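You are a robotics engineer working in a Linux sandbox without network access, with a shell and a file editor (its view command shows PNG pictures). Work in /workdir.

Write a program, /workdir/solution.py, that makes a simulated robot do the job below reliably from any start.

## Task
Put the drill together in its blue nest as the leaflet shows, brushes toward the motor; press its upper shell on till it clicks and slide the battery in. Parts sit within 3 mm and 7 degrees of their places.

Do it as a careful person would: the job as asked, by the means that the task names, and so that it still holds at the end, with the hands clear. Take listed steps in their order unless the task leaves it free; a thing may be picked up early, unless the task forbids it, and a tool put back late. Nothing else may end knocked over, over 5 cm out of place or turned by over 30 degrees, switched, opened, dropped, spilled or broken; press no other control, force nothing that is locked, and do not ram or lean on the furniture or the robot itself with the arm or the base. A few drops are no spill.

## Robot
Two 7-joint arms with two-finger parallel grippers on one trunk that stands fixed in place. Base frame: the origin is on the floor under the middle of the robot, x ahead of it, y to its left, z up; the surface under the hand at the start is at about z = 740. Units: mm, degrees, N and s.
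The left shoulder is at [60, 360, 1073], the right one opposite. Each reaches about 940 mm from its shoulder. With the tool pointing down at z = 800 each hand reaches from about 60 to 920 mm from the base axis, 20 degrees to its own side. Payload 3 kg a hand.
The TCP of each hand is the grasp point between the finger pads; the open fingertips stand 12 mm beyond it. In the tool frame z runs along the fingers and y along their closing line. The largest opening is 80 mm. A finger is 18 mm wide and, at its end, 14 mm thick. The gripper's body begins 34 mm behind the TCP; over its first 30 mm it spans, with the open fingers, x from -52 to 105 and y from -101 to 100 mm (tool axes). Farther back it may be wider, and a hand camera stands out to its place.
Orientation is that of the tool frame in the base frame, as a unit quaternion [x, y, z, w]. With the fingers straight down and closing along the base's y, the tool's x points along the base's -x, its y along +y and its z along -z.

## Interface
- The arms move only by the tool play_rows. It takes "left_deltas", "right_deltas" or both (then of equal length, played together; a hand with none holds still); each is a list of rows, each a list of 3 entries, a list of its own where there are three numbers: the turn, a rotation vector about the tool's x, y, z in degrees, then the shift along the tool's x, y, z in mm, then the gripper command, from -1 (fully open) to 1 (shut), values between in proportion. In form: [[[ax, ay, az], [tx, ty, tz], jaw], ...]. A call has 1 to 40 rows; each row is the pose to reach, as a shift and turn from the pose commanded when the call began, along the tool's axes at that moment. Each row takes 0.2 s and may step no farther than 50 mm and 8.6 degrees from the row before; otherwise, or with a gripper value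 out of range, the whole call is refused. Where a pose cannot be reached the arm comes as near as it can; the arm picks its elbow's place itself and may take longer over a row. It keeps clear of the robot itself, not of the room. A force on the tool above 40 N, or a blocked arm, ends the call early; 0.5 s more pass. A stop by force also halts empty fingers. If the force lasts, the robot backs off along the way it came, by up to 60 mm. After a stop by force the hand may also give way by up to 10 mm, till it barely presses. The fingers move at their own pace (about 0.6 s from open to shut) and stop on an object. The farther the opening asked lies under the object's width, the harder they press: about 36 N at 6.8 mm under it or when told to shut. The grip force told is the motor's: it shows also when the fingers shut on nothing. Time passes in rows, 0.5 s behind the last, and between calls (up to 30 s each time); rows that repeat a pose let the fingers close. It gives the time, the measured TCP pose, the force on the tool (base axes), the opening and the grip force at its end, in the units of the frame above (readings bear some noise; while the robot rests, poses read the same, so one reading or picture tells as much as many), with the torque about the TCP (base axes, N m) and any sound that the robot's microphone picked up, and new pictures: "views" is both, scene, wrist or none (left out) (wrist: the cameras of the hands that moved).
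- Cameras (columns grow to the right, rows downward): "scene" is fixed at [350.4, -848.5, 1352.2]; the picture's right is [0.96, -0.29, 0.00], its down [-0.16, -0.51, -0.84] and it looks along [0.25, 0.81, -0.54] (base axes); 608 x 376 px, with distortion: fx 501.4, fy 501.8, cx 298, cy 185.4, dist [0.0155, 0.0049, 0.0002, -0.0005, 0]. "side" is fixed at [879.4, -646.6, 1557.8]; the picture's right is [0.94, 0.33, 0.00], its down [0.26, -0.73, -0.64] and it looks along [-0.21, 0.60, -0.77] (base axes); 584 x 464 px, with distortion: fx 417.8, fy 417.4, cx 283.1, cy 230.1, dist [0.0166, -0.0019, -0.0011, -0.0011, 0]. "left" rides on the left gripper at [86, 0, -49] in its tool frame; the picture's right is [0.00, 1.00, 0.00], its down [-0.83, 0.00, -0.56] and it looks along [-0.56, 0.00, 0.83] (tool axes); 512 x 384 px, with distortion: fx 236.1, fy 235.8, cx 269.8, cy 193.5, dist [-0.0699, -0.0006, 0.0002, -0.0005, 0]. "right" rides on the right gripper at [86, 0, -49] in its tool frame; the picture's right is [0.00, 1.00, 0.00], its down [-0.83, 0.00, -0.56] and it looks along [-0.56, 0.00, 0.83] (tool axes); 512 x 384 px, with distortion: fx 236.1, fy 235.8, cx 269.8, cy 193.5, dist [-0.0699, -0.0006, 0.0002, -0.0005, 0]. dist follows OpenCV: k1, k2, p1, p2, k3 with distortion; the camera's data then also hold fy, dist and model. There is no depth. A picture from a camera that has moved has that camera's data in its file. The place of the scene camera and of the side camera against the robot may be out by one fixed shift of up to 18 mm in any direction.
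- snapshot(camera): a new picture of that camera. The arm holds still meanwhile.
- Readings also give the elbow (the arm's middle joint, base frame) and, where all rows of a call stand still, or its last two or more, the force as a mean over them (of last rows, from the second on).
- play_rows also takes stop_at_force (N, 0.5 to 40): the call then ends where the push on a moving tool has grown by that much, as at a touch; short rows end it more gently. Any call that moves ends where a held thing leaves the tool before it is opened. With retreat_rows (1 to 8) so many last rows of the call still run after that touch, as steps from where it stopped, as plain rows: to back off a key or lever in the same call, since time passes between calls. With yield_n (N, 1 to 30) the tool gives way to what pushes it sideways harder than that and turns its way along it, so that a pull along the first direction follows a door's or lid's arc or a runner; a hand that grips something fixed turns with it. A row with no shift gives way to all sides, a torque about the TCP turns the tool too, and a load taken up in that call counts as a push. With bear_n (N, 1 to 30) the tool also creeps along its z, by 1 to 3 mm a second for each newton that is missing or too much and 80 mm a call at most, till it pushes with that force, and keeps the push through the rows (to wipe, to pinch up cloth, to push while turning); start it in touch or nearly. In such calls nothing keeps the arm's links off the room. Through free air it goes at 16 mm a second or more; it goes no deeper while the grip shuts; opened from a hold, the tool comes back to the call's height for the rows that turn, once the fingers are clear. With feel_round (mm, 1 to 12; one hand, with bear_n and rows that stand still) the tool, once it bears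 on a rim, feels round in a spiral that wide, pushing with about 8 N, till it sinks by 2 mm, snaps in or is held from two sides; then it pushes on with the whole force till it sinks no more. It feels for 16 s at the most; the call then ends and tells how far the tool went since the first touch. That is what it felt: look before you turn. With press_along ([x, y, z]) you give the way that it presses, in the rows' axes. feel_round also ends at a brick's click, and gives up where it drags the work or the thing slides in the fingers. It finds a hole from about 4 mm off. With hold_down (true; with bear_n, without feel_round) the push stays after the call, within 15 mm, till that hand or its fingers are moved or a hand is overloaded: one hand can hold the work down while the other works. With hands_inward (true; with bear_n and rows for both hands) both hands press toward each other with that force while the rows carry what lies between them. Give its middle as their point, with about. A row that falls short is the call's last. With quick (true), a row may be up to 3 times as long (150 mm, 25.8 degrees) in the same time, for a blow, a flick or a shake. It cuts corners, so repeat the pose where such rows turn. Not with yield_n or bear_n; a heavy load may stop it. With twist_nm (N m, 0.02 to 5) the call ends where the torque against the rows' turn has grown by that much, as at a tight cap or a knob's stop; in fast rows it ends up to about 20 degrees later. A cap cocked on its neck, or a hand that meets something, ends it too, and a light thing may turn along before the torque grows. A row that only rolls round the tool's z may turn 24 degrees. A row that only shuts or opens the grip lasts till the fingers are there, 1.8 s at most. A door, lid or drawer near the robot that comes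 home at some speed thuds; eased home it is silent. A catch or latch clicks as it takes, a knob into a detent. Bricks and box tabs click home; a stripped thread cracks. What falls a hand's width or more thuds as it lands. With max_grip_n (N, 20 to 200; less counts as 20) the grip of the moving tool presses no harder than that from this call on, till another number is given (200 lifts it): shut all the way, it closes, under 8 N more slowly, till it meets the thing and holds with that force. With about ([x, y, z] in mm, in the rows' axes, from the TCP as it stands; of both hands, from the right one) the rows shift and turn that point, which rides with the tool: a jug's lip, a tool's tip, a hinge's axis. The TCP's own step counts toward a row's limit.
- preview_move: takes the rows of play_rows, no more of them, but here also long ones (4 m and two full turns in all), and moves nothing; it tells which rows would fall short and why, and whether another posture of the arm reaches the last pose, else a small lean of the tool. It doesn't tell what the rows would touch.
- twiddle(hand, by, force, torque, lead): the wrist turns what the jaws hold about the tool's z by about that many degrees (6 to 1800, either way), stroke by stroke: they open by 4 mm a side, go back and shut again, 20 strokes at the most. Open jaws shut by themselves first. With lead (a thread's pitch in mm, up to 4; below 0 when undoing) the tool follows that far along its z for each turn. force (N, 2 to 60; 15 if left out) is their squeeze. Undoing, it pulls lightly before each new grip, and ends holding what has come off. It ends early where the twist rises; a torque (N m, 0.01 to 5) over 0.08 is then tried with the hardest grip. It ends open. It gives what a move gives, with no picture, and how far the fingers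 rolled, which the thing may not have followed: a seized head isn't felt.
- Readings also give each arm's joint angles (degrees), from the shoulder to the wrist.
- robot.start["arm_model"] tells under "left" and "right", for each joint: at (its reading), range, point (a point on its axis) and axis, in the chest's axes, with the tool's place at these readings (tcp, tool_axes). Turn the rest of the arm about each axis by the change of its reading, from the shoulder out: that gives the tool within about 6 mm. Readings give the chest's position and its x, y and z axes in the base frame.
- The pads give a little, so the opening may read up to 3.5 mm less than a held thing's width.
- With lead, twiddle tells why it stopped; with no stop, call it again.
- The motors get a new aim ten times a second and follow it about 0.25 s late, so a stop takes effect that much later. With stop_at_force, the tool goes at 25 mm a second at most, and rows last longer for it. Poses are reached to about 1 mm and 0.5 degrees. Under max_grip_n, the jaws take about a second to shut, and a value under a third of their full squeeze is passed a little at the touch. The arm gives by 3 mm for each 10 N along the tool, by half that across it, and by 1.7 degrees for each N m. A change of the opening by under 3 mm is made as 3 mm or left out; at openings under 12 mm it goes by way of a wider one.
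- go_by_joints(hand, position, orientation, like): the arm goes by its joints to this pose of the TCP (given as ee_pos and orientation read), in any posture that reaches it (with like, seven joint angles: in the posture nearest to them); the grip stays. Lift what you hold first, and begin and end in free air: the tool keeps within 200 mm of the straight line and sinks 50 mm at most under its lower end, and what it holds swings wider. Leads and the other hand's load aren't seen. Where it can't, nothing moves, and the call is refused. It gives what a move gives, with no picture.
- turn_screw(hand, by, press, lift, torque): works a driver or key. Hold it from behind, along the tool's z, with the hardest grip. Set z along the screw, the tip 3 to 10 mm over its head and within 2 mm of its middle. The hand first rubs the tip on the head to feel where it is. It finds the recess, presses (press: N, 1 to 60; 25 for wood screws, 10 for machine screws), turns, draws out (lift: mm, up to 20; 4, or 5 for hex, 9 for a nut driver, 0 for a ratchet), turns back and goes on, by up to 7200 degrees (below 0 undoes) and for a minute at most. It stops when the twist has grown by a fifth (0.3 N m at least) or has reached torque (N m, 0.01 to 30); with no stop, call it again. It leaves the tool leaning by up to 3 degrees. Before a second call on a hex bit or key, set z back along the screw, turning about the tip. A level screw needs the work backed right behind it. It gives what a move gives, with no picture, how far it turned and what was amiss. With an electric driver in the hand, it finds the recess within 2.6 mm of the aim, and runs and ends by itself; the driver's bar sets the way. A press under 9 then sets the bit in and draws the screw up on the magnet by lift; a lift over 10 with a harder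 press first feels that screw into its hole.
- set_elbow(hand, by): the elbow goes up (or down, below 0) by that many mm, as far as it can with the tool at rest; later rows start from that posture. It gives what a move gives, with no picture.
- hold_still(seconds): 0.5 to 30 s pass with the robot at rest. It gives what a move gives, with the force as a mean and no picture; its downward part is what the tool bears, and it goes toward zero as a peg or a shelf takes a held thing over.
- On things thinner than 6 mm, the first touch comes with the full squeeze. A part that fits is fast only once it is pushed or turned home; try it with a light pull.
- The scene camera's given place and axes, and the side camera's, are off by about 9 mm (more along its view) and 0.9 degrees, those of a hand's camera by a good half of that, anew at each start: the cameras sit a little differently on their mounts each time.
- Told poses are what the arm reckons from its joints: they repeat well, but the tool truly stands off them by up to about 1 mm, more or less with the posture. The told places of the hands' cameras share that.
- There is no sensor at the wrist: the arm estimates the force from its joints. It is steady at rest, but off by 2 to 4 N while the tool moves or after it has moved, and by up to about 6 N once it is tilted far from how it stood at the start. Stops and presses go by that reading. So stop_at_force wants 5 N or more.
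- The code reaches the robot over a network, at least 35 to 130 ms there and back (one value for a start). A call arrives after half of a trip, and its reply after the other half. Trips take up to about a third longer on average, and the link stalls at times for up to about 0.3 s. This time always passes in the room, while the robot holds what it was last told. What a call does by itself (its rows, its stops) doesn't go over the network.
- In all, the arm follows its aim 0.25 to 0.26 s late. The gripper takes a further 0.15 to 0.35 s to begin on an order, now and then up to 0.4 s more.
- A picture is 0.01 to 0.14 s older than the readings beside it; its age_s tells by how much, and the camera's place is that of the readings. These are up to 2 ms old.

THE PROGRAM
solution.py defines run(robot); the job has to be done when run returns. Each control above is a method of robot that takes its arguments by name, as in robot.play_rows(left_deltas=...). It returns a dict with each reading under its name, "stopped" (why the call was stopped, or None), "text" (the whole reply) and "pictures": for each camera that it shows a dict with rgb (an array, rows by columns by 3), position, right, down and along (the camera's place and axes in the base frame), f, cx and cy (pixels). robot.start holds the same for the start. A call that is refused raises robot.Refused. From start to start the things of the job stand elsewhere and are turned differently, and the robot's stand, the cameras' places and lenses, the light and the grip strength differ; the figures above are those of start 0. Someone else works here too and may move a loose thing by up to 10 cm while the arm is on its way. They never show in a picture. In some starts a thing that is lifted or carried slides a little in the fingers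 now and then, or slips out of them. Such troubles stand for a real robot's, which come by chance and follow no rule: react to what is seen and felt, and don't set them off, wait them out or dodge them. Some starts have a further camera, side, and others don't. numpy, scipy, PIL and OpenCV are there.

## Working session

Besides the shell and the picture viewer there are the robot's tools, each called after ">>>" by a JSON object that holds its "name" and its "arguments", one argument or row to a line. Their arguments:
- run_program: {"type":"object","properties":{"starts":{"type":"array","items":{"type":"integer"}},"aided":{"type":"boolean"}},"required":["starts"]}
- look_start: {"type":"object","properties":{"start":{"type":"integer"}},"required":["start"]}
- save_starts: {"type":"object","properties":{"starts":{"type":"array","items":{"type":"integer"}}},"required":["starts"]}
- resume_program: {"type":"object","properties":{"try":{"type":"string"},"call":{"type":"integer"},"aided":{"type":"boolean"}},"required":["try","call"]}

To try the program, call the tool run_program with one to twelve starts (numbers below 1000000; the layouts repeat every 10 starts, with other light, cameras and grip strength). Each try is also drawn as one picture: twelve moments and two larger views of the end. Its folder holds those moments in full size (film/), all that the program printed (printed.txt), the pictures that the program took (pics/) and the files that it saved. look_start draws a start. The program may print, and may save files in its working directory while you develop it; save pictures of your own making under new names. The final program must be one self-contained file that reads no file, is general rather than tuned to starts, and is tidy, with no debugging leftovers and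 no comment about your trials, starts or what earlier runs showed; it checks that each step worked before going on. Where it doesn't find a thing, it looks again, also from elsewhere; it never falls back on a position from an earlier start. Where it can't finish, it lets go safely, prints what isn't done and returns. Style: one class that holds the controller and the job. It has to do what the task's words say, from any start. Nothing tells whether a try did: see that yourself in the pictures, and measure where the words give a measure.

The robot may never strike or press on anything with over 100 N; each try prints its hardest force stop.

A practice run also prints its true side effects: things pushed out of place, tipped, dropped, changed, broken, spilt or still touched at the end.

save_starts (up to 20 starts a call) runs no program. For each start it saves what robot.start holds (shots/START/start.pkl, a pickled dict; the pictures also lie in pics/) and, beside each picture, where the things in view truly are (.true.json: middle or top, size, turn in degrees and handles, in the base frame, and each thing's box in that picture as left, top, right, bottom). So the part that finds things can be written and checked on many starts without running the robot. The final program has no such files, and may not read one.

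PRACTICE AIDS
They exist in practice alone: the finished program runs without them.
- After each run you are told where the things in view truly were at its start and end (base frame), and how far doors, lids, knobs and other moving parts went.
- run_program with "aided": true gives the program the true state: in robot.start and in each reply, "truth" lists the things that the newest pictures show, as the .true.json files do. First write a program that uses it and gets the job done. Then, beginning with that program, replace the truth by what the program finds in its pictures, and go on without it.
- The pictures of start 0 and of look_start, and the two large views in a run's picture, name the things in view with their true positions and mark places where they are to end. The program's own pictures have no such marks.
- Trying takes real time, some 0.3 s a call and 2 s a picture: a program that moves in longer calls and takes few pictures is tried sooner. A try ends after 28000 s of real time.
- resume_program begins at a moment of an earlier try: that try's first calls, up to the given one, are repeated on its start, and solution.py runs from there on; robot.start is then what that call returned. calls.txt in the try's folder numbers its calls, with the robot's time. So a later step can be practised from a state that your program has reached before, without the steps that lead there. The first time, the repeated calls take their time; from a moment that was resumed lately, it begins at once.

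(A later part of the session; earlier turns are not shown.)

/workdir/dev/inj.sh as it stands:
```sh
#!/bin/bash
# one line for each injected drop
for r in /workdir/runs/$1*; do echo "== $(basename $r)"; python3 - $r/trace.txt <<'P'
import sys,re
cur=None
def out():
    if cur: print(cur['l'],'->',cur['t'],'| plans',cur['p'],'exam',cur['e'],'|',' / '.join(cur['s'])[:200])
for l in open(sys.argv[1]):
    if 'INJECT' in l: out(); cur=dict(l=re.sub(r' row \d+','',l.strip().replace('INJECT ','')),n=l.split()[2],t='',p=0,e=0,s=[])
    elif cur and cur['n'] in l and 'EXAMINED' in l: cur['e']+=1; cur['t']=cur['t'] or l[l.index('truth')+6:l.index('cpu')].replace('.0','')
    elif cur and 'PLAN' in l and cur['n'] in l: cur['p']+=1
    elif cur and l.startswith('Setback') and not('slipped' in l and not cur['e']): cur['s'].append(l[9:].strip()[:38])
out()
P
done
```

```bash
cd /workdir; bash dev/inj.sh 050 | cut -c1-230
```

```text
== 050_start120
#54 brush holder [647 29 832] -> [([646, 37, 758], -22, 0), ([881, 162, 752], 150, 0)]  | plans 4 exam 1 | the brush holder stands otherwise than
#108 brush holder [623 -34 832] -> [([610, 32, 752], 111, 90)]  | plans 2 exam 4 | the fingers met something on the way t / the fingers met something on the way t / the fingers met something on the way t / the fingers met somethin
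== 050_start121
#52 brush holder [678 -22 832] -> [([677, -22, 758], 13, 0), ([714, 54, 752], 149, 0)]  | plans 2 exam 1 | 
#80 brush holder [708 18 832] -> [([704, 115, 747], -147, 90)]  | plans 2 exam 2 | 
#165 reversing lever [556 -70 832] -> [([579, -76, 757], 14, 0)]  | plans 1 exam 1 | the work light is not where it was.
#269 belt clip [575 -217 832] -> [([579, -211, 757], -128, 0)]  | plans 1 exam 1 | 
#325 motor [495 3 832] -> [([520, -11, 758], -84, 46)]  | plans 1 exam 1 | 
#357 gear unit [770 75 832] -> [([792, 26, 761], -24, 115)]  | plans 2 exam 1 | the terminal block is not where it was / the fingers met something on the way t
#473 control board [598 -49 835] -> [([599, -55, 762], -11, 0)]  | plans 1 exam 1 | 
#528 trigger switch [683 -76 835] -> [([677, -62, 762], -82, 0)]  | plans 1 exam 1 | 
#562 upper shell [780 -372 818] -> [([761, -392, 752], 96, 0)]  | plans 1 exam 1 | 
#601 battery [564 -275 838] -> [([560, -258, 764], 20, 0)]  | plans 1 exam 1 | 
== 050_start122
#85 brush holder [563 -12 833] -> [([685, -125, 770], -90, 0)]  | plans 1 exam 1 | 
#213 speed slide [607 38 833] -> [([608, 38, 757], -67, 0)]  | plans 1 exam 1 | 
#242 belt clip [542 74 833] -> [([511, 144, 746], -33, 90)]  | plans 2 exam 8 | 
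#423 gear unit [612 132 832] -> [([607, 117, 761], -172, 27)]  | plans 1 exam 1 | 
#460 terminal block [675 -188 835] -> [([660, -183, 755], 153, 0)]  | plans 1 exam 1 | 
#491 control board [492 -84 819] -> [([491, -86, 756], 148, 0)]  | plans 1 exam 1 | 
#525 capacitor [719 151 835] -> [([718, 148, 755], 74, 0)]  | plans 1 exam 1 | 
#557 trigger switch [546 44 835] -> [([576, 46, 771], -76, 90)]  | plans 2 exam 2 | 
#632 battery [480 -288 839] -> [([484, -262, 764], -11, 0)]  | plans 1 exam 1 | 
== 050_start123
#54 brush holder [559 116 832] -> [([652, 131, 752], 172, 0)]  | plans 3 exam 1 | the brush holder stands otherwise than
#114 dust filter [450 107 832] -> [([453, 103, 753], -87, 0)]  | plans 1 exam 1 | 
#152 reversing lever [669 57 832] -> [([669, 54, 757], 119, 0)]  | plans 1 exam 1 | 
#183 work light [675 2 832] -> [([656, -2, 751], -174, 90)]  | plans 3 exam 3 | 
#275 belt clip [531 10 832] -> [([539, 11, 757], 120, 0)]  | plans 1 exam 1 | 
#314 motor [543 -53 832] -> [([540, -47, 764], -25, 10)]  | plans 1 exam 1 | 
#373 terminal block [480 -41 834] -> [([479, -40, 755], 125, 0)]  | plans 1 exam 1 | 
#401 control board [605 -105 834] -> [([614, -100, 767], -101, 90)]  | plans 3 exam 12 | the fingers did not close on the contr / the control board slipped out of the f / there is no way to take the control bo / there is no way to
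== 050_start124
#54 brush holder [583 -43 832] -> [([590, -48, 758], -151, 0)]  | plans 2 exam 1 | 
#84 brush holder [593 5 832] -> [([684, -175, 770], -91, 0)]  | plans 2 exam 2 | 
#153 reversing lever [630 -0 832] -> [([631, -7, 757], 2, 0)]  | plans 1 exam 1 | 
#184 work light [576 63 815] -> [([577, 63, 751], -180, 0)]  | plans 1 exam 1 | 
#241 belt clip [668 171 832] -> [([664, 158, 751], 84, 0)]  | plans 1 exam 3 | 
#299 motor [610 -65 832] -> [([604, -80, 764], -153, 48)]  | plans 2 exam 2 | the motor slipped out of the fingers.
#343 gear unit [774 165 832] -> [([769, 153, 761], -89, 4)]  | plans 1 exam 1 | 
#402 control board [572 -78 835] -> [([579, -88, 762], -43, 0)]  | plans 1 exam 1 | 
#438 capacitor [660 14 834] -> [([657, 9, 761], 72, 0)]  | plans 1 exam 1 | the trigger switch slipped out of the 
#507 upper shell [633 -200 835] -> [([651, -375, 752], -108, 0)]  | plans 1 exam 1 | 
#547 battery [486 -128 839] -> [([455, -121, 764], 22, 0)]  | plans 1 exam 1 | 
== 050_start125
#52 brush holder [710 82 832] -> [([737, 78, 747], -38, 90)]  | plans 5 exam 3 | 
#182 reversing lever [494 -11 832] -> [([489, -32, 747], -98, 106)]  | plans 3 exam 3 | 
#263 work light [671 -34 832] -> [([608, -36, 751], -10, 90)]  | plans 2 exam 2 | 
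#373 motor [713 -83 832] -> [([695, -91, 777], -84, 91)]  | plans 2 exam 3 | 
#456 terminal block [757 -164 818] -> [([764, -178, 744], -156, 90)]  | plans 6 exam 3 | something holds the left hand back. / something holds the left hand back. / something holds the left hand back.
#562 capacitor [739 23 835] -> [([735, 31, 761], -147, 0)]  | plans 1 exam 1 | 
#603 trigger switch [591 57 835] -> [([588, 42, 762], 55, 0)]  | plans 1 exam 1 | the brush holder does not sit in its p
```

```bash
cd /workdir; cp /tmp/final_v8.py solution.py; ls runs/050_start120 | head -80; wc -l src/*.py; grep -n "met something" src/*.py
```

```text
calls.txt
film
film.png
log.pkl
pics
printed.txt
solution.py
state_043.pkl
state_076.pkl
state_209.pkl
state_286.pkl
tile_050_000.jpg
tile_050_001.jpg
tile_060_002.jpg
tile_060_003.jpg
tile_065_004.jpg
tile_065_005.jpg
tile_068_006.jpg
tile_069_007.jpg
tile_076_008.jpg
tile_076_009.jpg
tile_090_010.jpg
tile_090_011.jpg
tile_106_012.jpg
tile_106_013.jpg
tile_126_014.jpg
tile_126_015.jpg
tile_135_016.jpg
tile_135_017.jpg
tile_147_018.jpg
tile_147_019.jpg
tile_159_020.jpg
tile_159_021.jpg
tile_191_022.jpg
tile_191_023.jpg
tile_196_024.jpg
tile_196_025.jpg
tile_200_026.jpg
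tile_201_027.jpg
tile_209_028.jpg
tile_209_029.jpg
tile_213_030.jpg
tile_213_031.jpg
trace.txt
  250 src/a_geom.py
  228 src/b_models.py
  183 src/c_vision.py
  285 src/d_search.py
  907 src/e_job.py
 1853 total
src/e_job.py:692:            raise RuntimeError(f"the fingers met something on the way to the {part.kind.name}")
```

```bash
cd /workdir; cat runs/050_start120/printed.txt | tail -40; wc runs/050_start120/trace.txt
```

```text
Setback: the fingers met something on the way to the dust filter.
Setback: the fingers met something on the way to the dust filter.
Setback: the fingers met something on the way to the dust filter.
Setback: the fingers met something on the way to the dust filter.
Setback: the fingers met something on the way to the dust filter.
Setback: the fingers met something on the way to the dust filter.
Setback: the fingers met something on the way to the dust filter.
Not done: the dust filter is not in its place; the reversing lever is not in its place; the work light is not in its place; the speed slide is not in its place; the belt clip is not in its place; the motor is not in its place; the gear unit is not in its place; the terminal block is not in its place; the control board is not in its place; the capacitor is not in its place; the trigger switch is not in its place; the upper shell is not in its place; the battery is not in its place.
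cpu 302 real 1070 robot 822 calls 288
  403  7531 38491 runs/050_start120/trace.txt
```

```bash
cd /workdir; cut -c1-220 runs/050_start120/trace.txt | sed -n 1,200p
```

```text
#1   . r [663.0 -150.3 1079.1] miss [0.0 0.0 0.0 0.0 -0.0 0.0] F [-0.1 0.0 0.0] gap 80.0 0.1  
#2 note parked left [0.90 10.40 2.20 74.20 -0.40 95.40 3.00] None
#3   . r [634.0 -63.5 855.0] miss [0.0 0.4 0.0 -0.0 -0.0 -0.0] F [-3.3 -1.1 2.4] gap 80.0 0.0  
#4   . r [634.0 -63.4 855.1] miss [0.1 0.3 -0.1 -0.0 -0.0 -0.0] F [-3.3 -1.0 2.4] gap 80.0 0.0  
#5   . r [634.2 -63.3 854.5] miss [0.3 -0.2 0.5 0.2 -0.1 -0.1] F [-1.6 -0.6 0.3] gap 80.0 0.0  
#6   . r [634.3 -63.3 854.6] miss [0.4 -0.3 0.4 0.2 -0.1 -0.1] F [-1.5 -0.6 0.2] gap 80.0 0.1  
#7   . r [634.0 -63.2 854.6] miss [-0.1 -0.2 0.4 0.0 -0.1 0.1] F [-0.5 0.7 1.4] gap 80.0 0.0  
#8   . r [634.1 -63.3 854.6] miss [-0.1 -0.3 0.4 0.0 -0.1 0.1] F [-0.6 0.7 1.4] gap 80.0 0.1  
#9   . r [633.6 -63.4 854.7] miss [-0.1 -0.4 0.3 -0.1 0.0 0.0] F [0.1 0.8 1.0] gap 80.0 0.1  
#10   . r [633.6 -63.4 854.8] miss [-0.1 -0.4 0.2 -0.1 0.0 0.0] F [0.1 0.8 1.0] gap 80.0 0.1  
#11   . r [618.0 -181.7 890.4] miss [0.8 0.2 -0.0 -0.1 0.2 0.2] F [0.7 0.9 0.8] gap 80.0 0.0  
#12   . r [618.1 -181.7 890.4] miss [0.7 0.2 -0.0 -0.1 0.3 0.2] F [0.6 0.9 0.8] gap 80.0 0.0  
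#13   . r [793.8 -182.2 890.3] miss [-0.0 -0.3 0.1 -0.0 -0.1 0.2] F [-0.9 1.2 0.0] gap 80.0 0.1  
#14   . r [793.7 -182.0 890.4] miss [0.1 -0.1 -0.0 -0.0 -0.1 0.2] F [-1.0 1.1 0.0] gap 80.0 0.1  
#15   . r [793.6 -392.1 890.3] miss [0.2 -0.2 0.1 0.0 -0.1 0.2] F [-1.9 0.0 -0.5] gap 80.0 0.0  
#16   . r [793.7 -392.0 890.6] miss [0.1 -0.1 -0.2 0.0 -0.1 0.2] F [-1.8 0.1 -0.5] gap 80.0 0.0  
#17   . r [618.7 -392.1 890.2] miss [0.1 -0.2 0.2 0.0 -0.1 0.2] F [0.0 0.4 2.6] gap 80.0 0.0  
#18   . r [618.8 -392.0 890.3] miss [-0.0 -0.1 0.1 0.0 -0.1 0.2] F [0.1 0.4 2.5] gap 80.0 0.1  
#19   . r [457.0 -393.0 890.5] miss [0.3 0.0 -0.1 -0.0 -0.2 0.2] F [-0.2 0.2 0.2] gap 80.0 0.0  
#20   . r [457.1 -393.0 890.4] miss [0.2 0.0 -0.0 -0.0 -0.1 0.2] F [-0.2 0.2 0.2] gap 80.0 0.0  
#21   . r [443.8 -181.6 890.2] miss [-0.0 0.3 0.2 0.0 -0.1 0.1] F [-1.6 -1.2 1.6] gap 80.0 0.1  
#21 calib right shift [-0.6 -2.0 -3.0] support 0.54 [0.9 -1.7 -2.9 -0.0 -0.3 0.0] nest [698.8 -84.0 740.0] -89.98 cpu 18
#22   . l [660.0 330.1 1280.0] miss [0.1 -0.4 -0.1 0.0 -0.0 -0.0] F [-0.1 -1.0 -0.3] gap 80.0 0.0  
#23   . r [559.5 -200.5 1019.9] miss [0.5 -0.5 0.1 0.0 -0.1 0.2] F [0.1 0.6 1.0] gap 80.0 0.0  
#24 note parked right [8.00 10.30 -6.10 74.50 1.20 95.10 2.30] None
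#25   . l [626.4 -55.7 854.9] miss [0.6 0.0 0.1 -0.1 0.1 -0.2] F [-0.2 -1.1 0.2] gap 80.0 0.1  
#26   . l [626.5 -55.6 855.0] miss [0.7 -0.1 0.0 -0.1 0.1 -0.3] F [-0.2 -1.0 0.2] gap 80.0 0.0  
#27   . l [626.7 -56.1 854.9] miss [-0.1 1.1 0.1 -0.1 -0.1 -0.2] F [-0.6 -0.3 -0.5] gap 80.0 0.0  
#28   . l [626.7 -56.0 854.9] miss [-0.0 1.0 0.1 -0.1 -0.1 -0.2] F [-0.6 -0.2 -0.5] gap 80.0 0.1  
#29   . l [626.8 -55.9 855.1] miss [-1.0 0.3 -0.1 0.1 0.1 -0.1] F [-0.1 0.1 -0.4] gap 80.0 0.1  
#30   . l [626.8 -55.9 855.1] miss [-1.0 0.3 -0.1 0.1 0.1 -0.1] F [-0.1 0.1 -0.6] gap 80.0 0.1  
#31   . l [626.3 -56.2 854.6] miss [0.1 -0.9 0.4 0.1 0.0 0.0] F [-1.3 -1.0 0.3] gap 80.0 0.1  
#32   . l [626.3 -56.2 854.7] miss [0.1 -0.9 0.3 0.1 0.0 0.0] F [-1.4 -0.9 0.4] gap 80.0 0.1  
#33   . l [611.5 5.2 890.1] miss [-0.7 -0.8 -0.1 -0.1 0.1 -0.2] F [-0.7 -1.3 0.1] gap 80.0 0.0  
#34   . l [611.5 5.1 890.1] miss [-0.7 -0.9 -0.1 -0.1 0.1 -0.3] F [-0.5 -1.2 0.1] gap 80.0 0.0  
#35   . l [772.9 12.0 890.2] miss [-0.2 -0.4 -0.2 0.0 -0.0 -0.2] F [-0.2 -1.0 -0.7] gap 80.0 0.1  
#36   . l [772.8 11.9 890.2] miss [-0.1 -0.5 -0.2 0.0 -0.0 -0.2] F [-0.1 -1.0 -0.6] gap 80.0 0.2  
#37   . l [785.4 216.0 890.1] miss [0.4 -0.0 -0.1 -0.0 -0.0 -0.2] F [-0.1 -0.9 -0.3] gap 80.0 0.0  
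#38   . l [785.4 215.7 890.0] miss [0.4 -0.3 0.0 -0.0 -0.0 -0.2] F [-0.2 -0.9 -0.2] gap 80.0 0.1  
#39   . l [610.9 215.3 889.8] miss [-0.1 -0.7 0.2 0.0 -0.1 -0.2] F [0.3 -1.5 -0.9] gap 80.0 0.1  
#40   . l [611.0 215.2 889.8] miss [-0.2 -0.8 0.2 0.0 -0.0 -0.2] F [0.2 -1.3 -1.0] gap 80.0 0.1  
#41   . l [436.2 215.1 890.1] miss [-0.4 -0.9 -0.1 0.0 -0.1 -0.2] F [0.0 0.0 -0.7] gap 80.0 0.1  
#42   . l [436.2 215.1 890.0] miss [-0.4 -0.9 0.0 0.0 -0.0 -0.2] F [-0.1 -0.1 -1.0] gap 80.0 0.2  
#43   . l [436.1 4.8 890.1] miss [-0.3 -1.2 -0.1 0.0 -0.0 -0.2] F [-0.5 0.8 0.0] gap 80.0 0.1  
#43 calib left shift [4.3 4.5 3.0] support 0.74 [4.9 5.4 2.7 0.1 0.4 0.0] nest [698.7 -84.0 740.0] -89.98 cpu 31
#44   . l [559.7 199.4 1020.3] miss [0.3 -0.6 -0.3 0.0 -0.0 -0.2] F [-1.2 -0.3 -1.6] gap 80.0 0.1  
#45 note parked left [5.80 10.50 -3.40 74.10 0.50 95.50 2.40] None
#46 PLAN brush holder right cost 8 at [658 155 766 116 -0 -0] w 12 25   cpu 136 t 138
#47   . r [741.5 -125.0 831.8] miss [1.8 -0.0 0.4 0.2 0.0 -0.3] F [-0.3 0.5 1.0] gap 80.0 0.1  
#47   fit shell support 0.00 delta [-0.05 0.19 0.31 0.09 -0.08 -0.02]
#48   . r [638.5 190.1 831.2] miss [-0.4 2.7 1.0 -0.2 0.1 -0.3] F [1.8 -0.1 2.1] gap 25.4 0.2  
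#48   recognise brush holder [0.73, 0.42, 0.54, 0.4] newest 0.73 shares [1.00]
#49   . r [655.8 154.1 785.2] miss [0.1 2.8 0.8 -0.2 0.1 -0.4] F [-2.2 -0.6 2.0] gap 25.4 0.0  
#49   recognise brush holder [0.83, 0.49, 0.61, 0.54] newest 0.9 shares [1.00 1.00]
#50   . r [655.6 155.3 765.4] miss [-1.1 2.5 0.9 -0.2 0.1 -0.4] F [-0.3 -0.1 2.5] gap 25.4 0.1 {'stop_at_force': 7} 
#50   recognise brush holder [0.84, 0.54, 0.63, 0.56] newest 0.89 shares [1.00 1.00 1.00]
#50   fit before grip support 0.00 delta [1.37 -2.46 -1.21 0.20 -0.14 0.01]
#51   . r [657.2 154.7 765.9] miss [-0.9 3.0 1.2 -0.4 0.1 -0.4] F [-2.0 0.2 0.9] gap 25.4 0.1  
#52   . r [658.5 154.9 766.6] miss [-0.6 2.7 1.0 -0.2 0.1 -0.4] F [0.1 0.8 0.7] gap 25.4 0.1  
#53   . r [658.7 154.9 766.9] miss [-0.5 2.5 0.7 -0.2 0.1 -0.4] F [0.0 0.7 0.8] gap 11.1 31.6  
#54   . r [658.4 154.4 781.6] miss [-0.2 3.0 1.0 -0.2 0.1 -0.3] F [-0.4 0.6 -1.8] gap 11.1 32.2  
#54 INJECT brush holder row 9 [647 29 832]
#56   . r [642.4 9.7 831.2] miss [2.0 1.8 1.0 -0.1 0.4 -0.2] F [0.2 0.0 -0.1] gap 0.0 24.4  
Setback: the brush holder slipped out of the fingers.
#57   . r [642.7 9.6 832.4] miss [-0.1 -0.3 -0.2 0.0 -0.0 -0.0] F [1.3 -0.5 0.2] gap 0.0 24.3  
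#58   . r [613.4 41.2 835.2] miss [-0.1 0.4 -0.2 -0.4 -0.0 0.1] F [-0.3 0.1 0.8] gap 79.6 0.0  
#59   . r [644.1 11.5 835.5] miss [-1.1 -0.4 -0.5 0.0 -0.0 -0.1] F [0.2 1.7 0.9] gap 79.6 0.0  
#60   . r [704.2 10.7 835.5] miss [0.8 -0.7 -0.5 0.2 -0.2 -0.1] F [-0.9 -0.4 -0.4] gap 79.6 0.0  
#60 found brush holder ('[646 37 759]', -24, 0.55)
#60 EXAMINED brush holder [646 36 759] up [0.00 0.00 1.00] yaw -25 score 0.56 truth [([646.0, 37.0, 758.0], -22.0, 0), ([881.0, 162.0, 752.0], 150.0, 0)] cpu 156
#61 PLAN brush holder right cost 1 at [646 35 773 65 -0 -0] w 12 25   cpu 156 t 176
#62   . r [744.5 -124.6 831.9] miss [-1.1 0.3 0.3 -0.1 0.1 0.1] F [-2.1 1.8 0.8] gap 79.6 0.1  
#62   fit shell support 0.00 delta [-0.10 0.05 -0.32 0.00 0.00 0.11]
#63   . r [671.8 90.3 832.8] miss [-0.7 -0.6 -0.6 -0.0 0.0 0.1] F [-0.6 -0.5 -0.7] gap 24.4 0.1  
#63   recognise brush holder [0.55, 0.28, 0.4, 0.37] newest 0.55 shares [1.00]
#64   . r [646.4 35.5 793.6] miss [-0.2 -1.0 -0.8 0.0 -0.3 -0.0] F [-0.3 -0.6 -0.2] gap 24.4 0.1  
#64   recognise brush holder [0.62, 0.41, 0.45, 0.39] newest 0.73 shares [1.00 1.00]
#65   . r [646.4 36.0 772.8] miss [-0.7 -0.6 -0.4 -0.1 -0.3 -0.0] F [-0.2 -0.3 0.9] gap 24.4 0.0 {'stop_at_force': 7} 
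#65   recognise brush holder [0.69, 0.42, 0.5, 0.44] newest 0.8 shares [1.00 1.00 1.00]
#65   fit before grip support 0.00 delta [0.62 0.78 0.39 0.06 0.32 0.10]
#66   . r [646.4 36.0 772.8] miss [-0.7 -0.6 -0.4 -0.1 -0.3 -0.0] F [-0.2 -0.3 0.9] gap 11.2 32.3  
#67   . r [646.8 36.1 787.5] miss [-0.9 -1.0 -0.1 -0.1 -0.3 -0.0] F [0.3 0.6 -1.7] gap 11.2 32.3  
#68   . r [684.9 -124.4 831.9] miss [-0.7 0.4 0.3 -0.2 -0.2 -0.0] F [-2.3 1.9 1.3] gap 11.2 31.6  
#68   fit in hand support 0.00 delta [-0.04 -0.01 -0.46 -0.03 0.08 0.05]
#69   . r [684.6 -124.3 804.5] miss [-0.4 0.5 -0.1 -0.2 -0.3 0.2] F [-0.9 0.1 0.5] gap 11.2 31.6  
#69   fit in hand support 0.00 delta [-0.02 0.15 -0.19 -0.11 0.04 0.19]
#69   fit shell support 0.00 delta [0.08 -0.21 0.22 0.00 0.00 -0.16]
#70   . r [684.5 -124.4 801.8] miss [-0.7 0.5 -0.2 -0.2 -0.3 0.1] F [-1.3 0.7 0.3] gap 11.2 32.3  
#71   . r [683.9 -125.1 801.3] miss [-0.6 0.3 -0.1 -0.2 -0.3 0.1] F [-0.5 1.5 1.6] gap 11.2 32.4  
#71 note over [0.06 0.21 16.70 0.34 0.23 -0.07]
#72   . r [684.4 -125.0 784.5] miss [-1.1 0.4 -1.5 -0.2 -0.3 0.1] F [-1.5 0.3 4.8] gap 11.2 32.2 {'stop_at_force': 9} 
#72 note down brush holder [-0.04 0.71 -0.10 0.34 0.23 -0.07]
#73   . r [684.3 -125.0 784.5] miss [-1.0 0.4 -0.0 -0.2 -0.2 0.1] F [-1.4 0.3 3.5] gap 11.2 32.3  
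#74   . r [684.3 -125.0 784.5] miss [-1.0 0.4 -0.0 -0.2 -0.2 0.1] F [-1.4 0.3 2.5] gap 25.2 0.1  
#75   . r [684.2 -125.2 812.8] miss [-0.9 0.2 -0.3 -0.2 -0.3 0.1] F [-0.5 -0.9 -0.6] gap 25.2 0.0  
#76   . r [743.5 -125.2 832.1] miss [-0.2 0.2 0.1 -0.2 -0.2 0.1] F [-0.1 -0.5 0.8] gap 25.2 0.2  
#76   fit seated brush holder support 0.61 delta [-0.34 -0.23 0.43 -2.05 1.43 0.68]
#77   . r [559.6 -200.0 1019.1] miss [0.4 0.0 0.9 -0.2 -0.3 0.1] F [-0.4 -0.1 1.4] gap 25.2 0.1  
#78 note parked right [5.90 10.20 -3.50 74.50 0.60 95.10 2.40] None
#79 PLAN brush holder left cost 29 at [881 162 769 -208 44 -0] w 12 25  to [459 61 769 -208 44 0] cpu 159 t 233
#80   . l [828.7 190.1 832.9] miss [1.0 0.3 -0.0 0.1 0.4 -0.2] F [1.5 -0.2 2.0] gap 25.2 0.0  
#80   recognise brush holder [0.45, 0.5, 0.4, 0.7] newest 0.7 shares [1.00]
Setback: the brush holder stands otherwise than it seemed.
#81 note preview left [881.17 163.07 771.20 -13.43 -22.00 -0.00] [460.57 60.94 771.03 -31.43 -22.00 0.00] left hand would fall short: row 4, 5, 6 (row 4: the arm is stretched; short by 6.0 mm and 15.0 degrees; another po
#82 note preview left [881.17 163.07 771.20 -13.43 -22.00 -0.00] [459.74 61.07 771.03 13.57 -22.00 0.00] left hand would fall short: row 4, 5, 6 (row 4: the arm is stretched; short by 6.0 mm and 15.0 degrees; another pos
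#83 note preview left [881.17 163.07 771.20 -13.43 -22.00 -0.00] [461.07 60.26 771.03 -76.43 -22.00 0.00] left hand would fall short: row 4, 5, 6 (row 4: the arm is stretched; short by 6.0 mm and 15.0 degrees; another po
#84 note preview left [881.17 163.07 766.20 -13.43 -22.00 -0.00] [460.57 60.94 766.03 -31.43 -22.00 0.00] left hand would fall short: row 4, 5, 6 (row 4: the arm is stretched; short by 6.0 mm and 15.0 degrees; another po
#85 note preview left [881.17 163.07 766.20 -13.43 -22.00 -0.00] [459.74 61.07 766.03 13.57 -22.00 0.00] left hand would fall short: row 4, 5, 6 (row 4: the arm is stretched; short by 6.0 mm and 15.0 degrees; another pos
#86 note preview left [881.17 163.07 766.20 -13.43 -22.00 -0.00] [461.07 60.26 766.03 -76.43 -22.00 0.00] left hand would fall short: row 4, 5, 6 (row 4: the arm is stretched; short by 6.0 mm and 15.0 degrees; another po
#87 PLAN brush holder left cost 11 at [880 163 768 -88 -12 16] w 12 33  to [461 61 768 -121 -12 0] cpu 166 t 241
#88   . l [881.4 142.4 833.1] miss [-0.8 1.2 -0.5 -0.2 -0.2 -0.0] F [-0.1 -1.0 0.7] gap 33.1 0.0  
#88   recognise brush holder [0.77, 0.57, 0.63, 0.5] newest 0.77 shares [1.00]
#89   . l [881.0 161.7 787.8] miss [-0.8 1.3 -1.1 -0.2 -0.1 0.1] F [0.8 -0.3 0.7] gap 33.1 0.1  
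#89   recognise brush holder [0.77, 0.61, 0.64, 0.55] newest 0.77 shares [1.00 1.00]
#90   . l [881.1 161.9 768.5] miss [-0.6 1.1 -0.5 -0.3 0.0 -0.3] F [-0.8 -0.5 1.4] gap 33.1 0.0 {'stop_at_force': 7} 
#90   recognise brush holder [0.77, 0.61, 0.63, 0.53] newest 0.75 shares [1.00 1.00 1.00]
#90   fit before grip support 0.00 delta [0.62 -1.14 0.41 0.25 0.06 0.06]
#91   . l [881.1 161.8 768.6] miss [-1.1 1.9 -0.9 -0.3 0.0 -0.3] F [-0.8 -0.6 1.2] gap 33.1 0.1  
#92   . l [880.3 162.5 768.0] miss [-0.8 1.9 -1.0 -0.3 0.0 -0.3] F [-0.2 -0.6 1.1] gap 33.1 0.0  
#93   . l [881.5 161.9 773.2] miss [-2.5 4.4 -5.4 -0.6 -0.1 -0.3] F [0.5 0.0 8.2] gap 10.9 32.0  
#94   . l [880.0 162.5 781.9] miss [-0.5 1.3 -0.1 -0.3 0.0 -0.3] F [1.2 -0.1 -0.2] gap 10.9 31.7  
#95   . l [461.5 58.8 783.1] miss [-0.8 1.9 -0.4 -0.2 0.1 -0.1] F [-0.9 -0.2 0.1] gap 10.7 32.3  
#96   . l [461.4 59.1 775.5] miss [-1.7 1.7 -5.7 -0.1 0.1 -0.2] F [-0.3 -0.2 0.6] gap 10.7 32.1 {'stop_at_force': 6} stopped in row 8 (left hand): touch
#97   . l [461.4 59.1 775.5] miss [-0.0 0.0 0.0 -0.0 -0.0 -0.0] F [-0.5 -0.4 0.5] gap 10.7 31.6  
#98   . l [461.4 59.1 775.5] miss [-0.0 0.0 0.0 -0.0 -0.0 -0.0] F [-0.3 -0.2 0.1] gap 17.7 0.1  
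#99   . l [460.9 59.1 803.2] miss [-0.2 -0.4 0.3 -0.1 0.1 0.0] F [-0.1 -0.7 -0.7] gap 17.7 0.0  
#100   . l [560.1 200.5 1019.6] miss [-0.1 0.5 0.4 0.2 -0.2 0.0] F [-0.6 -0.6 -0.8] gap 17.7 0.0  
#101 note parked left [4.00 10.20 -1.50 74.60 0.40 95.10 2.60] None
#102 PLAN brush holder right cost 1 at [461 61 766 59 0 0] w 12 25   cpu 169 t 284
#103   . r [773.0 -124.3 831.7] miss [1.2 0.6 0.5 0.1 0.1 -0.0] F [-0.4 0.4 1.4] gap 25.2 0.1  
#103   fit shell support 0.00 delta [0.09 0.16 -0.11 0.00 0.00 0.05]
#104   . r [491.0 112.4 831.7] miss [0.2 0.9 0.5 -0.2 0.1 -0.1] F [0.5 0.7 0.2] gap 25.2 0.0  
#104   recognise brush holder [0.68, 0.45, 0.52, 0.46] newest 0.68 shares [1.00]
#105   . r [461.7 61.7 785.9] miss [0.6 1.3 0.1 -0.2 0.1 0.2] F [-0.5 0.2 -0.1] gap 25.2 0.1  
#105   recognise brush holder [0.76, 0.5, 0.64, 0.51] newest 0.83 shares [1.00 1.00]
#106   . r [462.1 61.7 766.6] miss [0.4 0.8 -0.2 -0.2 0.1 0.1] F [0.6 1.2 3.2] gap 25.2 0.0 {'stop_at_force': 7} 
#106   recognise brush holder [0.77, 0.52, 0.7, 0.51] newest 0.84 shares [1.00 1.00 1.00]
#106   fit before grip support 0.00 delta [-0.22 -0.66 -0.17 0.20 -0.15 0.31]
#107   . r [462.1 61.7 766.7] miss [0.4 0.8 -0.3 -0.2 0.1 0.1] F [0.6 1.2 3.4] gap 11.2 32.3  
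#108   . r [461.6 61.8 781.4] miss [0.6 1.3 0.0 -0.2 0.1 -0.0] F [-1.3 -0.3 -1.7] gap 11.2 31.9  
#108 INJECT brush holder row 12 [623 -34 832]
#110   . r [638.0 -43.7 831.5] miss [0.7 0.7 0.7 0.0 -0.0 -0.0] F [-1.0 1.3 -1.0] gap 0.0 23.6  
Setback: the brush holder slipped out of the fingers.
#111   . r [637.8 -43.5 832.7] miss [0.1 0.3 -0.5 0.0 -0.0 0.0] F [-0.9 1.3 -0.7] gap 0.0 24.1  
#112   . r [637.4 16.1 834.8] miss [-0.0 0.2 0.2 -0.1 0.2 -0.1] F [-0.6 -1.0 0.2] gap 79.8 0.1  
#113   . r [637.2 -103.9 835.6] miss [-0.1 -0.1 -0.6 -0.0 0.0 0.1] F [0.5 1.3 1.4] gap 79.8 0.1  
#114   . r [636.9 -13.7 835.0] miss [-0.3 -0.3 0.0 -0.3 -0.0 0.0] F [-1.5 -0.9 1.2] gap 79.8 0.1  
#114 found brush holder None
#115   . r [636.9 -13.7 835.1] miss [-0.3 -0.3 -0.1 -0.3 -0.0 0.0] F [-1.6 -0.9 1.3] gap 79.8 0.0  
#116   . r [577.1 -114.1 900.4] miss [0.1 -0.1 -0.4 -0.1 0.1 0.1] F [0.6 0.6 -1.0] gap 79.8 0.1  
#117   . r [577.1 -114.1 900.3] miss [0.1 -0.1 -0.3 -0.1 0.1 0.0] F [0.6 0.6 -1.1] gap 79.8 0.0  
#118   . r [577.3 26.2 900.0] miss [-0.1 0.2 0.0 -0.1 0.1 0.0] F [0.8 0.3 0.5] gap 79.8 0.0  
#119   . r [577.3 26.0 900.1] miss [-0.1 0.0 -0.1 -0.1 0.1 0.0] F [0.8 0.4 0.5] gap 79.8 0.0  
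#120   . r [707.1 25.4 900.0] miss [0.1 -0.6 0.0 0.0 0.1 0.0] F [-2.2 1.5 1.9] gap 79.8 0.0  
#121   . r [707.1 25.4 900.2] miss [0.1 -0.6 -0.2 -0.1 0.1 0.0] F [-2.2 1.5 1.8] gap 79.8 0.1  
#122   . r [707.3 -114.2 900.3] miss [-0.1 -0.2 -0.3 -0.1 0.1 0.0] F [-0.5 1.2 1.2] gap 79.8 0.1  
#123   . r [707.3 -114.0 900.2] miss [-0.1 0.0 -0.2 -0.1 0.1 0.0] F [-0.5 1.2 1.2] gap 79.8 0.0  
#124   . r [640.3 32.5 835.4] miss [-0.3 0.2 -0.4 0.0 0.2 -0.1] F [-0.9 1.4 0.1] gap 79.8 0.1  
#125   . r [609.5 32.3 835.3] miss [-0.3 0.3 -0.3 -0.0 0.0 -0.1] F [-1.6 -0.2 0.9] gap 79.8 0.1  
#126   . r [609.7 62.7 835.1] miss [0.0 -0.4 -0.1 -0.0 -0.3 -0.0] F [-1.6 -1.2 0.5] gap 79.8 0.1  
#126 found brush holder ('[611 32 752]', -9, 0.68)
#126 EXAMINED brush holder [610 32 753] up [1.00 0.00 0.00] yaw 63 score 0.67 truth [([610.0, 32.0, 752.0], 111.0, 90)] cpu 202
#127   . r [560.5 -200.0 1021.0] miss [-0.5 0.0 -1.0 -0.1 -0.1 -0.1] F [-0.7 0.4 0.5] gap 79.8 0.0  
#128 note parked right [2.40 10.50 0.50 74.10 0.00 95.50 2.90] None
#129 PLAN brush holder right cost 15 at [609 29 764 82 -12 0] w 13 26 battery to [397 -118 803 82 78 0] cpu 203 t 388
#130   . r [659.8 -329.8 1280.1] miss [-0.0 0.4 0.0 0.1 -0.0 0.0] F [-1.0 -0.5 0.9] gap 79.8 0.0  
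#131   . r [435.2 -141.4 868.8] miss [-0.7 -0.0 1.2 -0.0 -0.1 -0.2] F [-1.0 -0.9 1.9] gap 79.8 0.0  
#132   . r [405.3 -141.9 869.0] miss [1.0 0.2 1.0 -0.1 0.2 0.1] F [2.2 -1.6 -0.6] gap 79.8 0.0  
#132   recognise battery [0.71] newest 0.68 shares [1.00 1.00]
#133   . r [619.6 88.0 830.7] miss [0.8 -1.4 1.5 0.1 -0.2 -0.1] F [-0.2 0.9 -0.5] gap 26.3 0.1  
#133   recognise brush holder [0.73] newest 0.73 shares [1.00]
#134   . r [611.2 28.7 780.2] miss [0.4 -1.8 0.8 -0.0 0.2 0.2] F [-0.3 0.7 1.8] gap 26.3 0.1  
#134   recognise brush holder [0.7] newest 0.67 shares [1.00 1.00]
#135   . r [610.8 28.4 762.2] miss [0.9 -1.4 1.0 0.1 0.2 -0.1] F [-0.6 0.2 2.3] gap 26.3 0.1 {'stop_at_force': 7} 
#135   recognise brush holder [0.71] newest 0.72 shares [1.00 1.00 1.00]
#135   fit before grip support 0.00 delta [-0.96 1.42 -0.78 -0.18 -0.19 -0.18]
#136   . r [610.1 29.1 763.4] miss [0.8 -1.6 0.5 0.1 0.2 -0.1] F [-0.2 0.3 1.1] gap 26.3 0.0  
#137   . r [610.1 29.1 763.3] miss [0.8 -1.6 0.6 0.1 0.2 -0.1] F [-0.1 0.2 1.1] gap 12.3 32.2  
#138   . r [610.2 29.3 777.9] miss [0.7 -1.6 1.1 0.1 0.2 -0.1] F [-1.3 -1.9 -1.4] gap 12.3 32.3  
#139   . r [397.8 -118.7 812.3] miss [-0.8 -0.7 1.2 -0.0 0.1 0.0] F [0.2 -1.4 4.9] gap 12.3 31.9  
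#140   . r [398.7 -117.9 803.0] miss [2.6 -1.5 -0.5 -0.1 0.1 -0.0] F [-1.8 -1.6 3.3] gap 12.3 32.3 {'stop_at_force': 6} stopped in row 11 (right hand): touch
#141   . r [398.7 -117.9 803.1] miss [0.1 0.0 -0.0 -0.0 -0.1 0.1] F [-1.7 -1.6 3.3] gap 12.3 31.8  
#142   . r [398.3 -118.4 803.1] miss [0.2 0.3 0.5 0.0 0.0 -0.0] F [-0.8 -1.2 2.2] gap 19.2 0.0  
#143   . r [398.4 -118.9 831.2] miss [0.4 0.1 1.0 0.1 -0.1 -0.0] F [-2.3 -2.1 1.6] gap 19.2 0.0  
#144   . r [397.8 -118.5 852.6] miss [-0.0 0.8 0.8 0.1 -0.1 -0.0] F [-2.2 -3.2 0.1] gap 19.2 0.1  
#145   . r [424.8 -158.7 835.0] miss [0.5 -0.8 0.0 -0.1 -0.2 -0.0] F [1.7 -0.4 2.0] gap 80.0 0.1  
#146   . r [395.1 -128.4 834.6] miss [0.2 0.5 0.4 0.1 0.1 0.0] F [-0.4 -2.2 -1.1] gap 80.0 0.0  
#147   . r [395.3 -128.5 834.6] miss [-0.3 0.3 0.4 0.1 -0.0 0.1] F [-1.0 0.4 0.4] gap 80.0 0.0  
#147 found brush holder ('[397 -130 800]', 81, 0.25)
#147 EXAMINED brush holder [396 -130 800] up [-0.00 -0.00 1.00] yaw 81 score 0.27 truth [([396.0, -130.0, 800.0], 82.0, 0)] cpu 218
#148   . r [395.3 -128.4 834.6] miss [-0.3 0.2 0.4 0.1 -0.1 0.1] F [-1.0 0.4 0.4] gap 80.0 0.1  
#149   . r [403.2 -158.6 900.1] miss [0.7 -0.3 -0.1 0.1 -0.1 -0.2] F [0.2 0.4 -1.0] gap 80.0 0.0  
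#150   . r [403.1 -158.7 900.0] miss [0.8 -0.4 0.0 0.1 -0.1 -0.2] F [0.1 0.4 -1.0] gap 80.0 0.1  
#151   . r [334.6 -58.7 899.4] miss [1.0 -0.4 0.6 0.1 -0.1 -0.3] F [0.4 -0.7 -1.2] gap 80.0 0.0  
#152   . r [334.7 -58.8 899.4] miss [0.9 -0.5 0.6 0.1 -0.1 -0.2] F [0.4 -0.7 -1.2] gap 80.0 0.1  
#153   . r [464.9 -59.2 899.9] miss [0.7 -0.9 0.1 0.1 -0.1 -0.2] F [-2.9 0.9 0.0] gap 80.0 0.0  
#154   . r [464.8 -59.2 900.0] miss [0.8 -0.9 0.0 0.1 -0.1 -0.2] F [-2.8 0.8 0.1] gap 80.0 0.2  
#155   . r [464.6 -199.0 899.9] miss [1.0 -0.7 0.1 0.1 -0.1 -0.2] F [-0.4 1.1 1.1] gap 80.0 0.0  
#156   . r [464.6 -198.8 899.9] miss [1.0 -0.5 0.1 0.1 -0.1 -0.2] F [-0.4 1.2 1.0] gap 80.0 0.0  
#157   . r [425.7 -129.9 834.6] miss [0.6 0.3 0.4 0.1 0.0 0.1] F [0.1 -0.7 0.4] gap 80.0 0.1  
```

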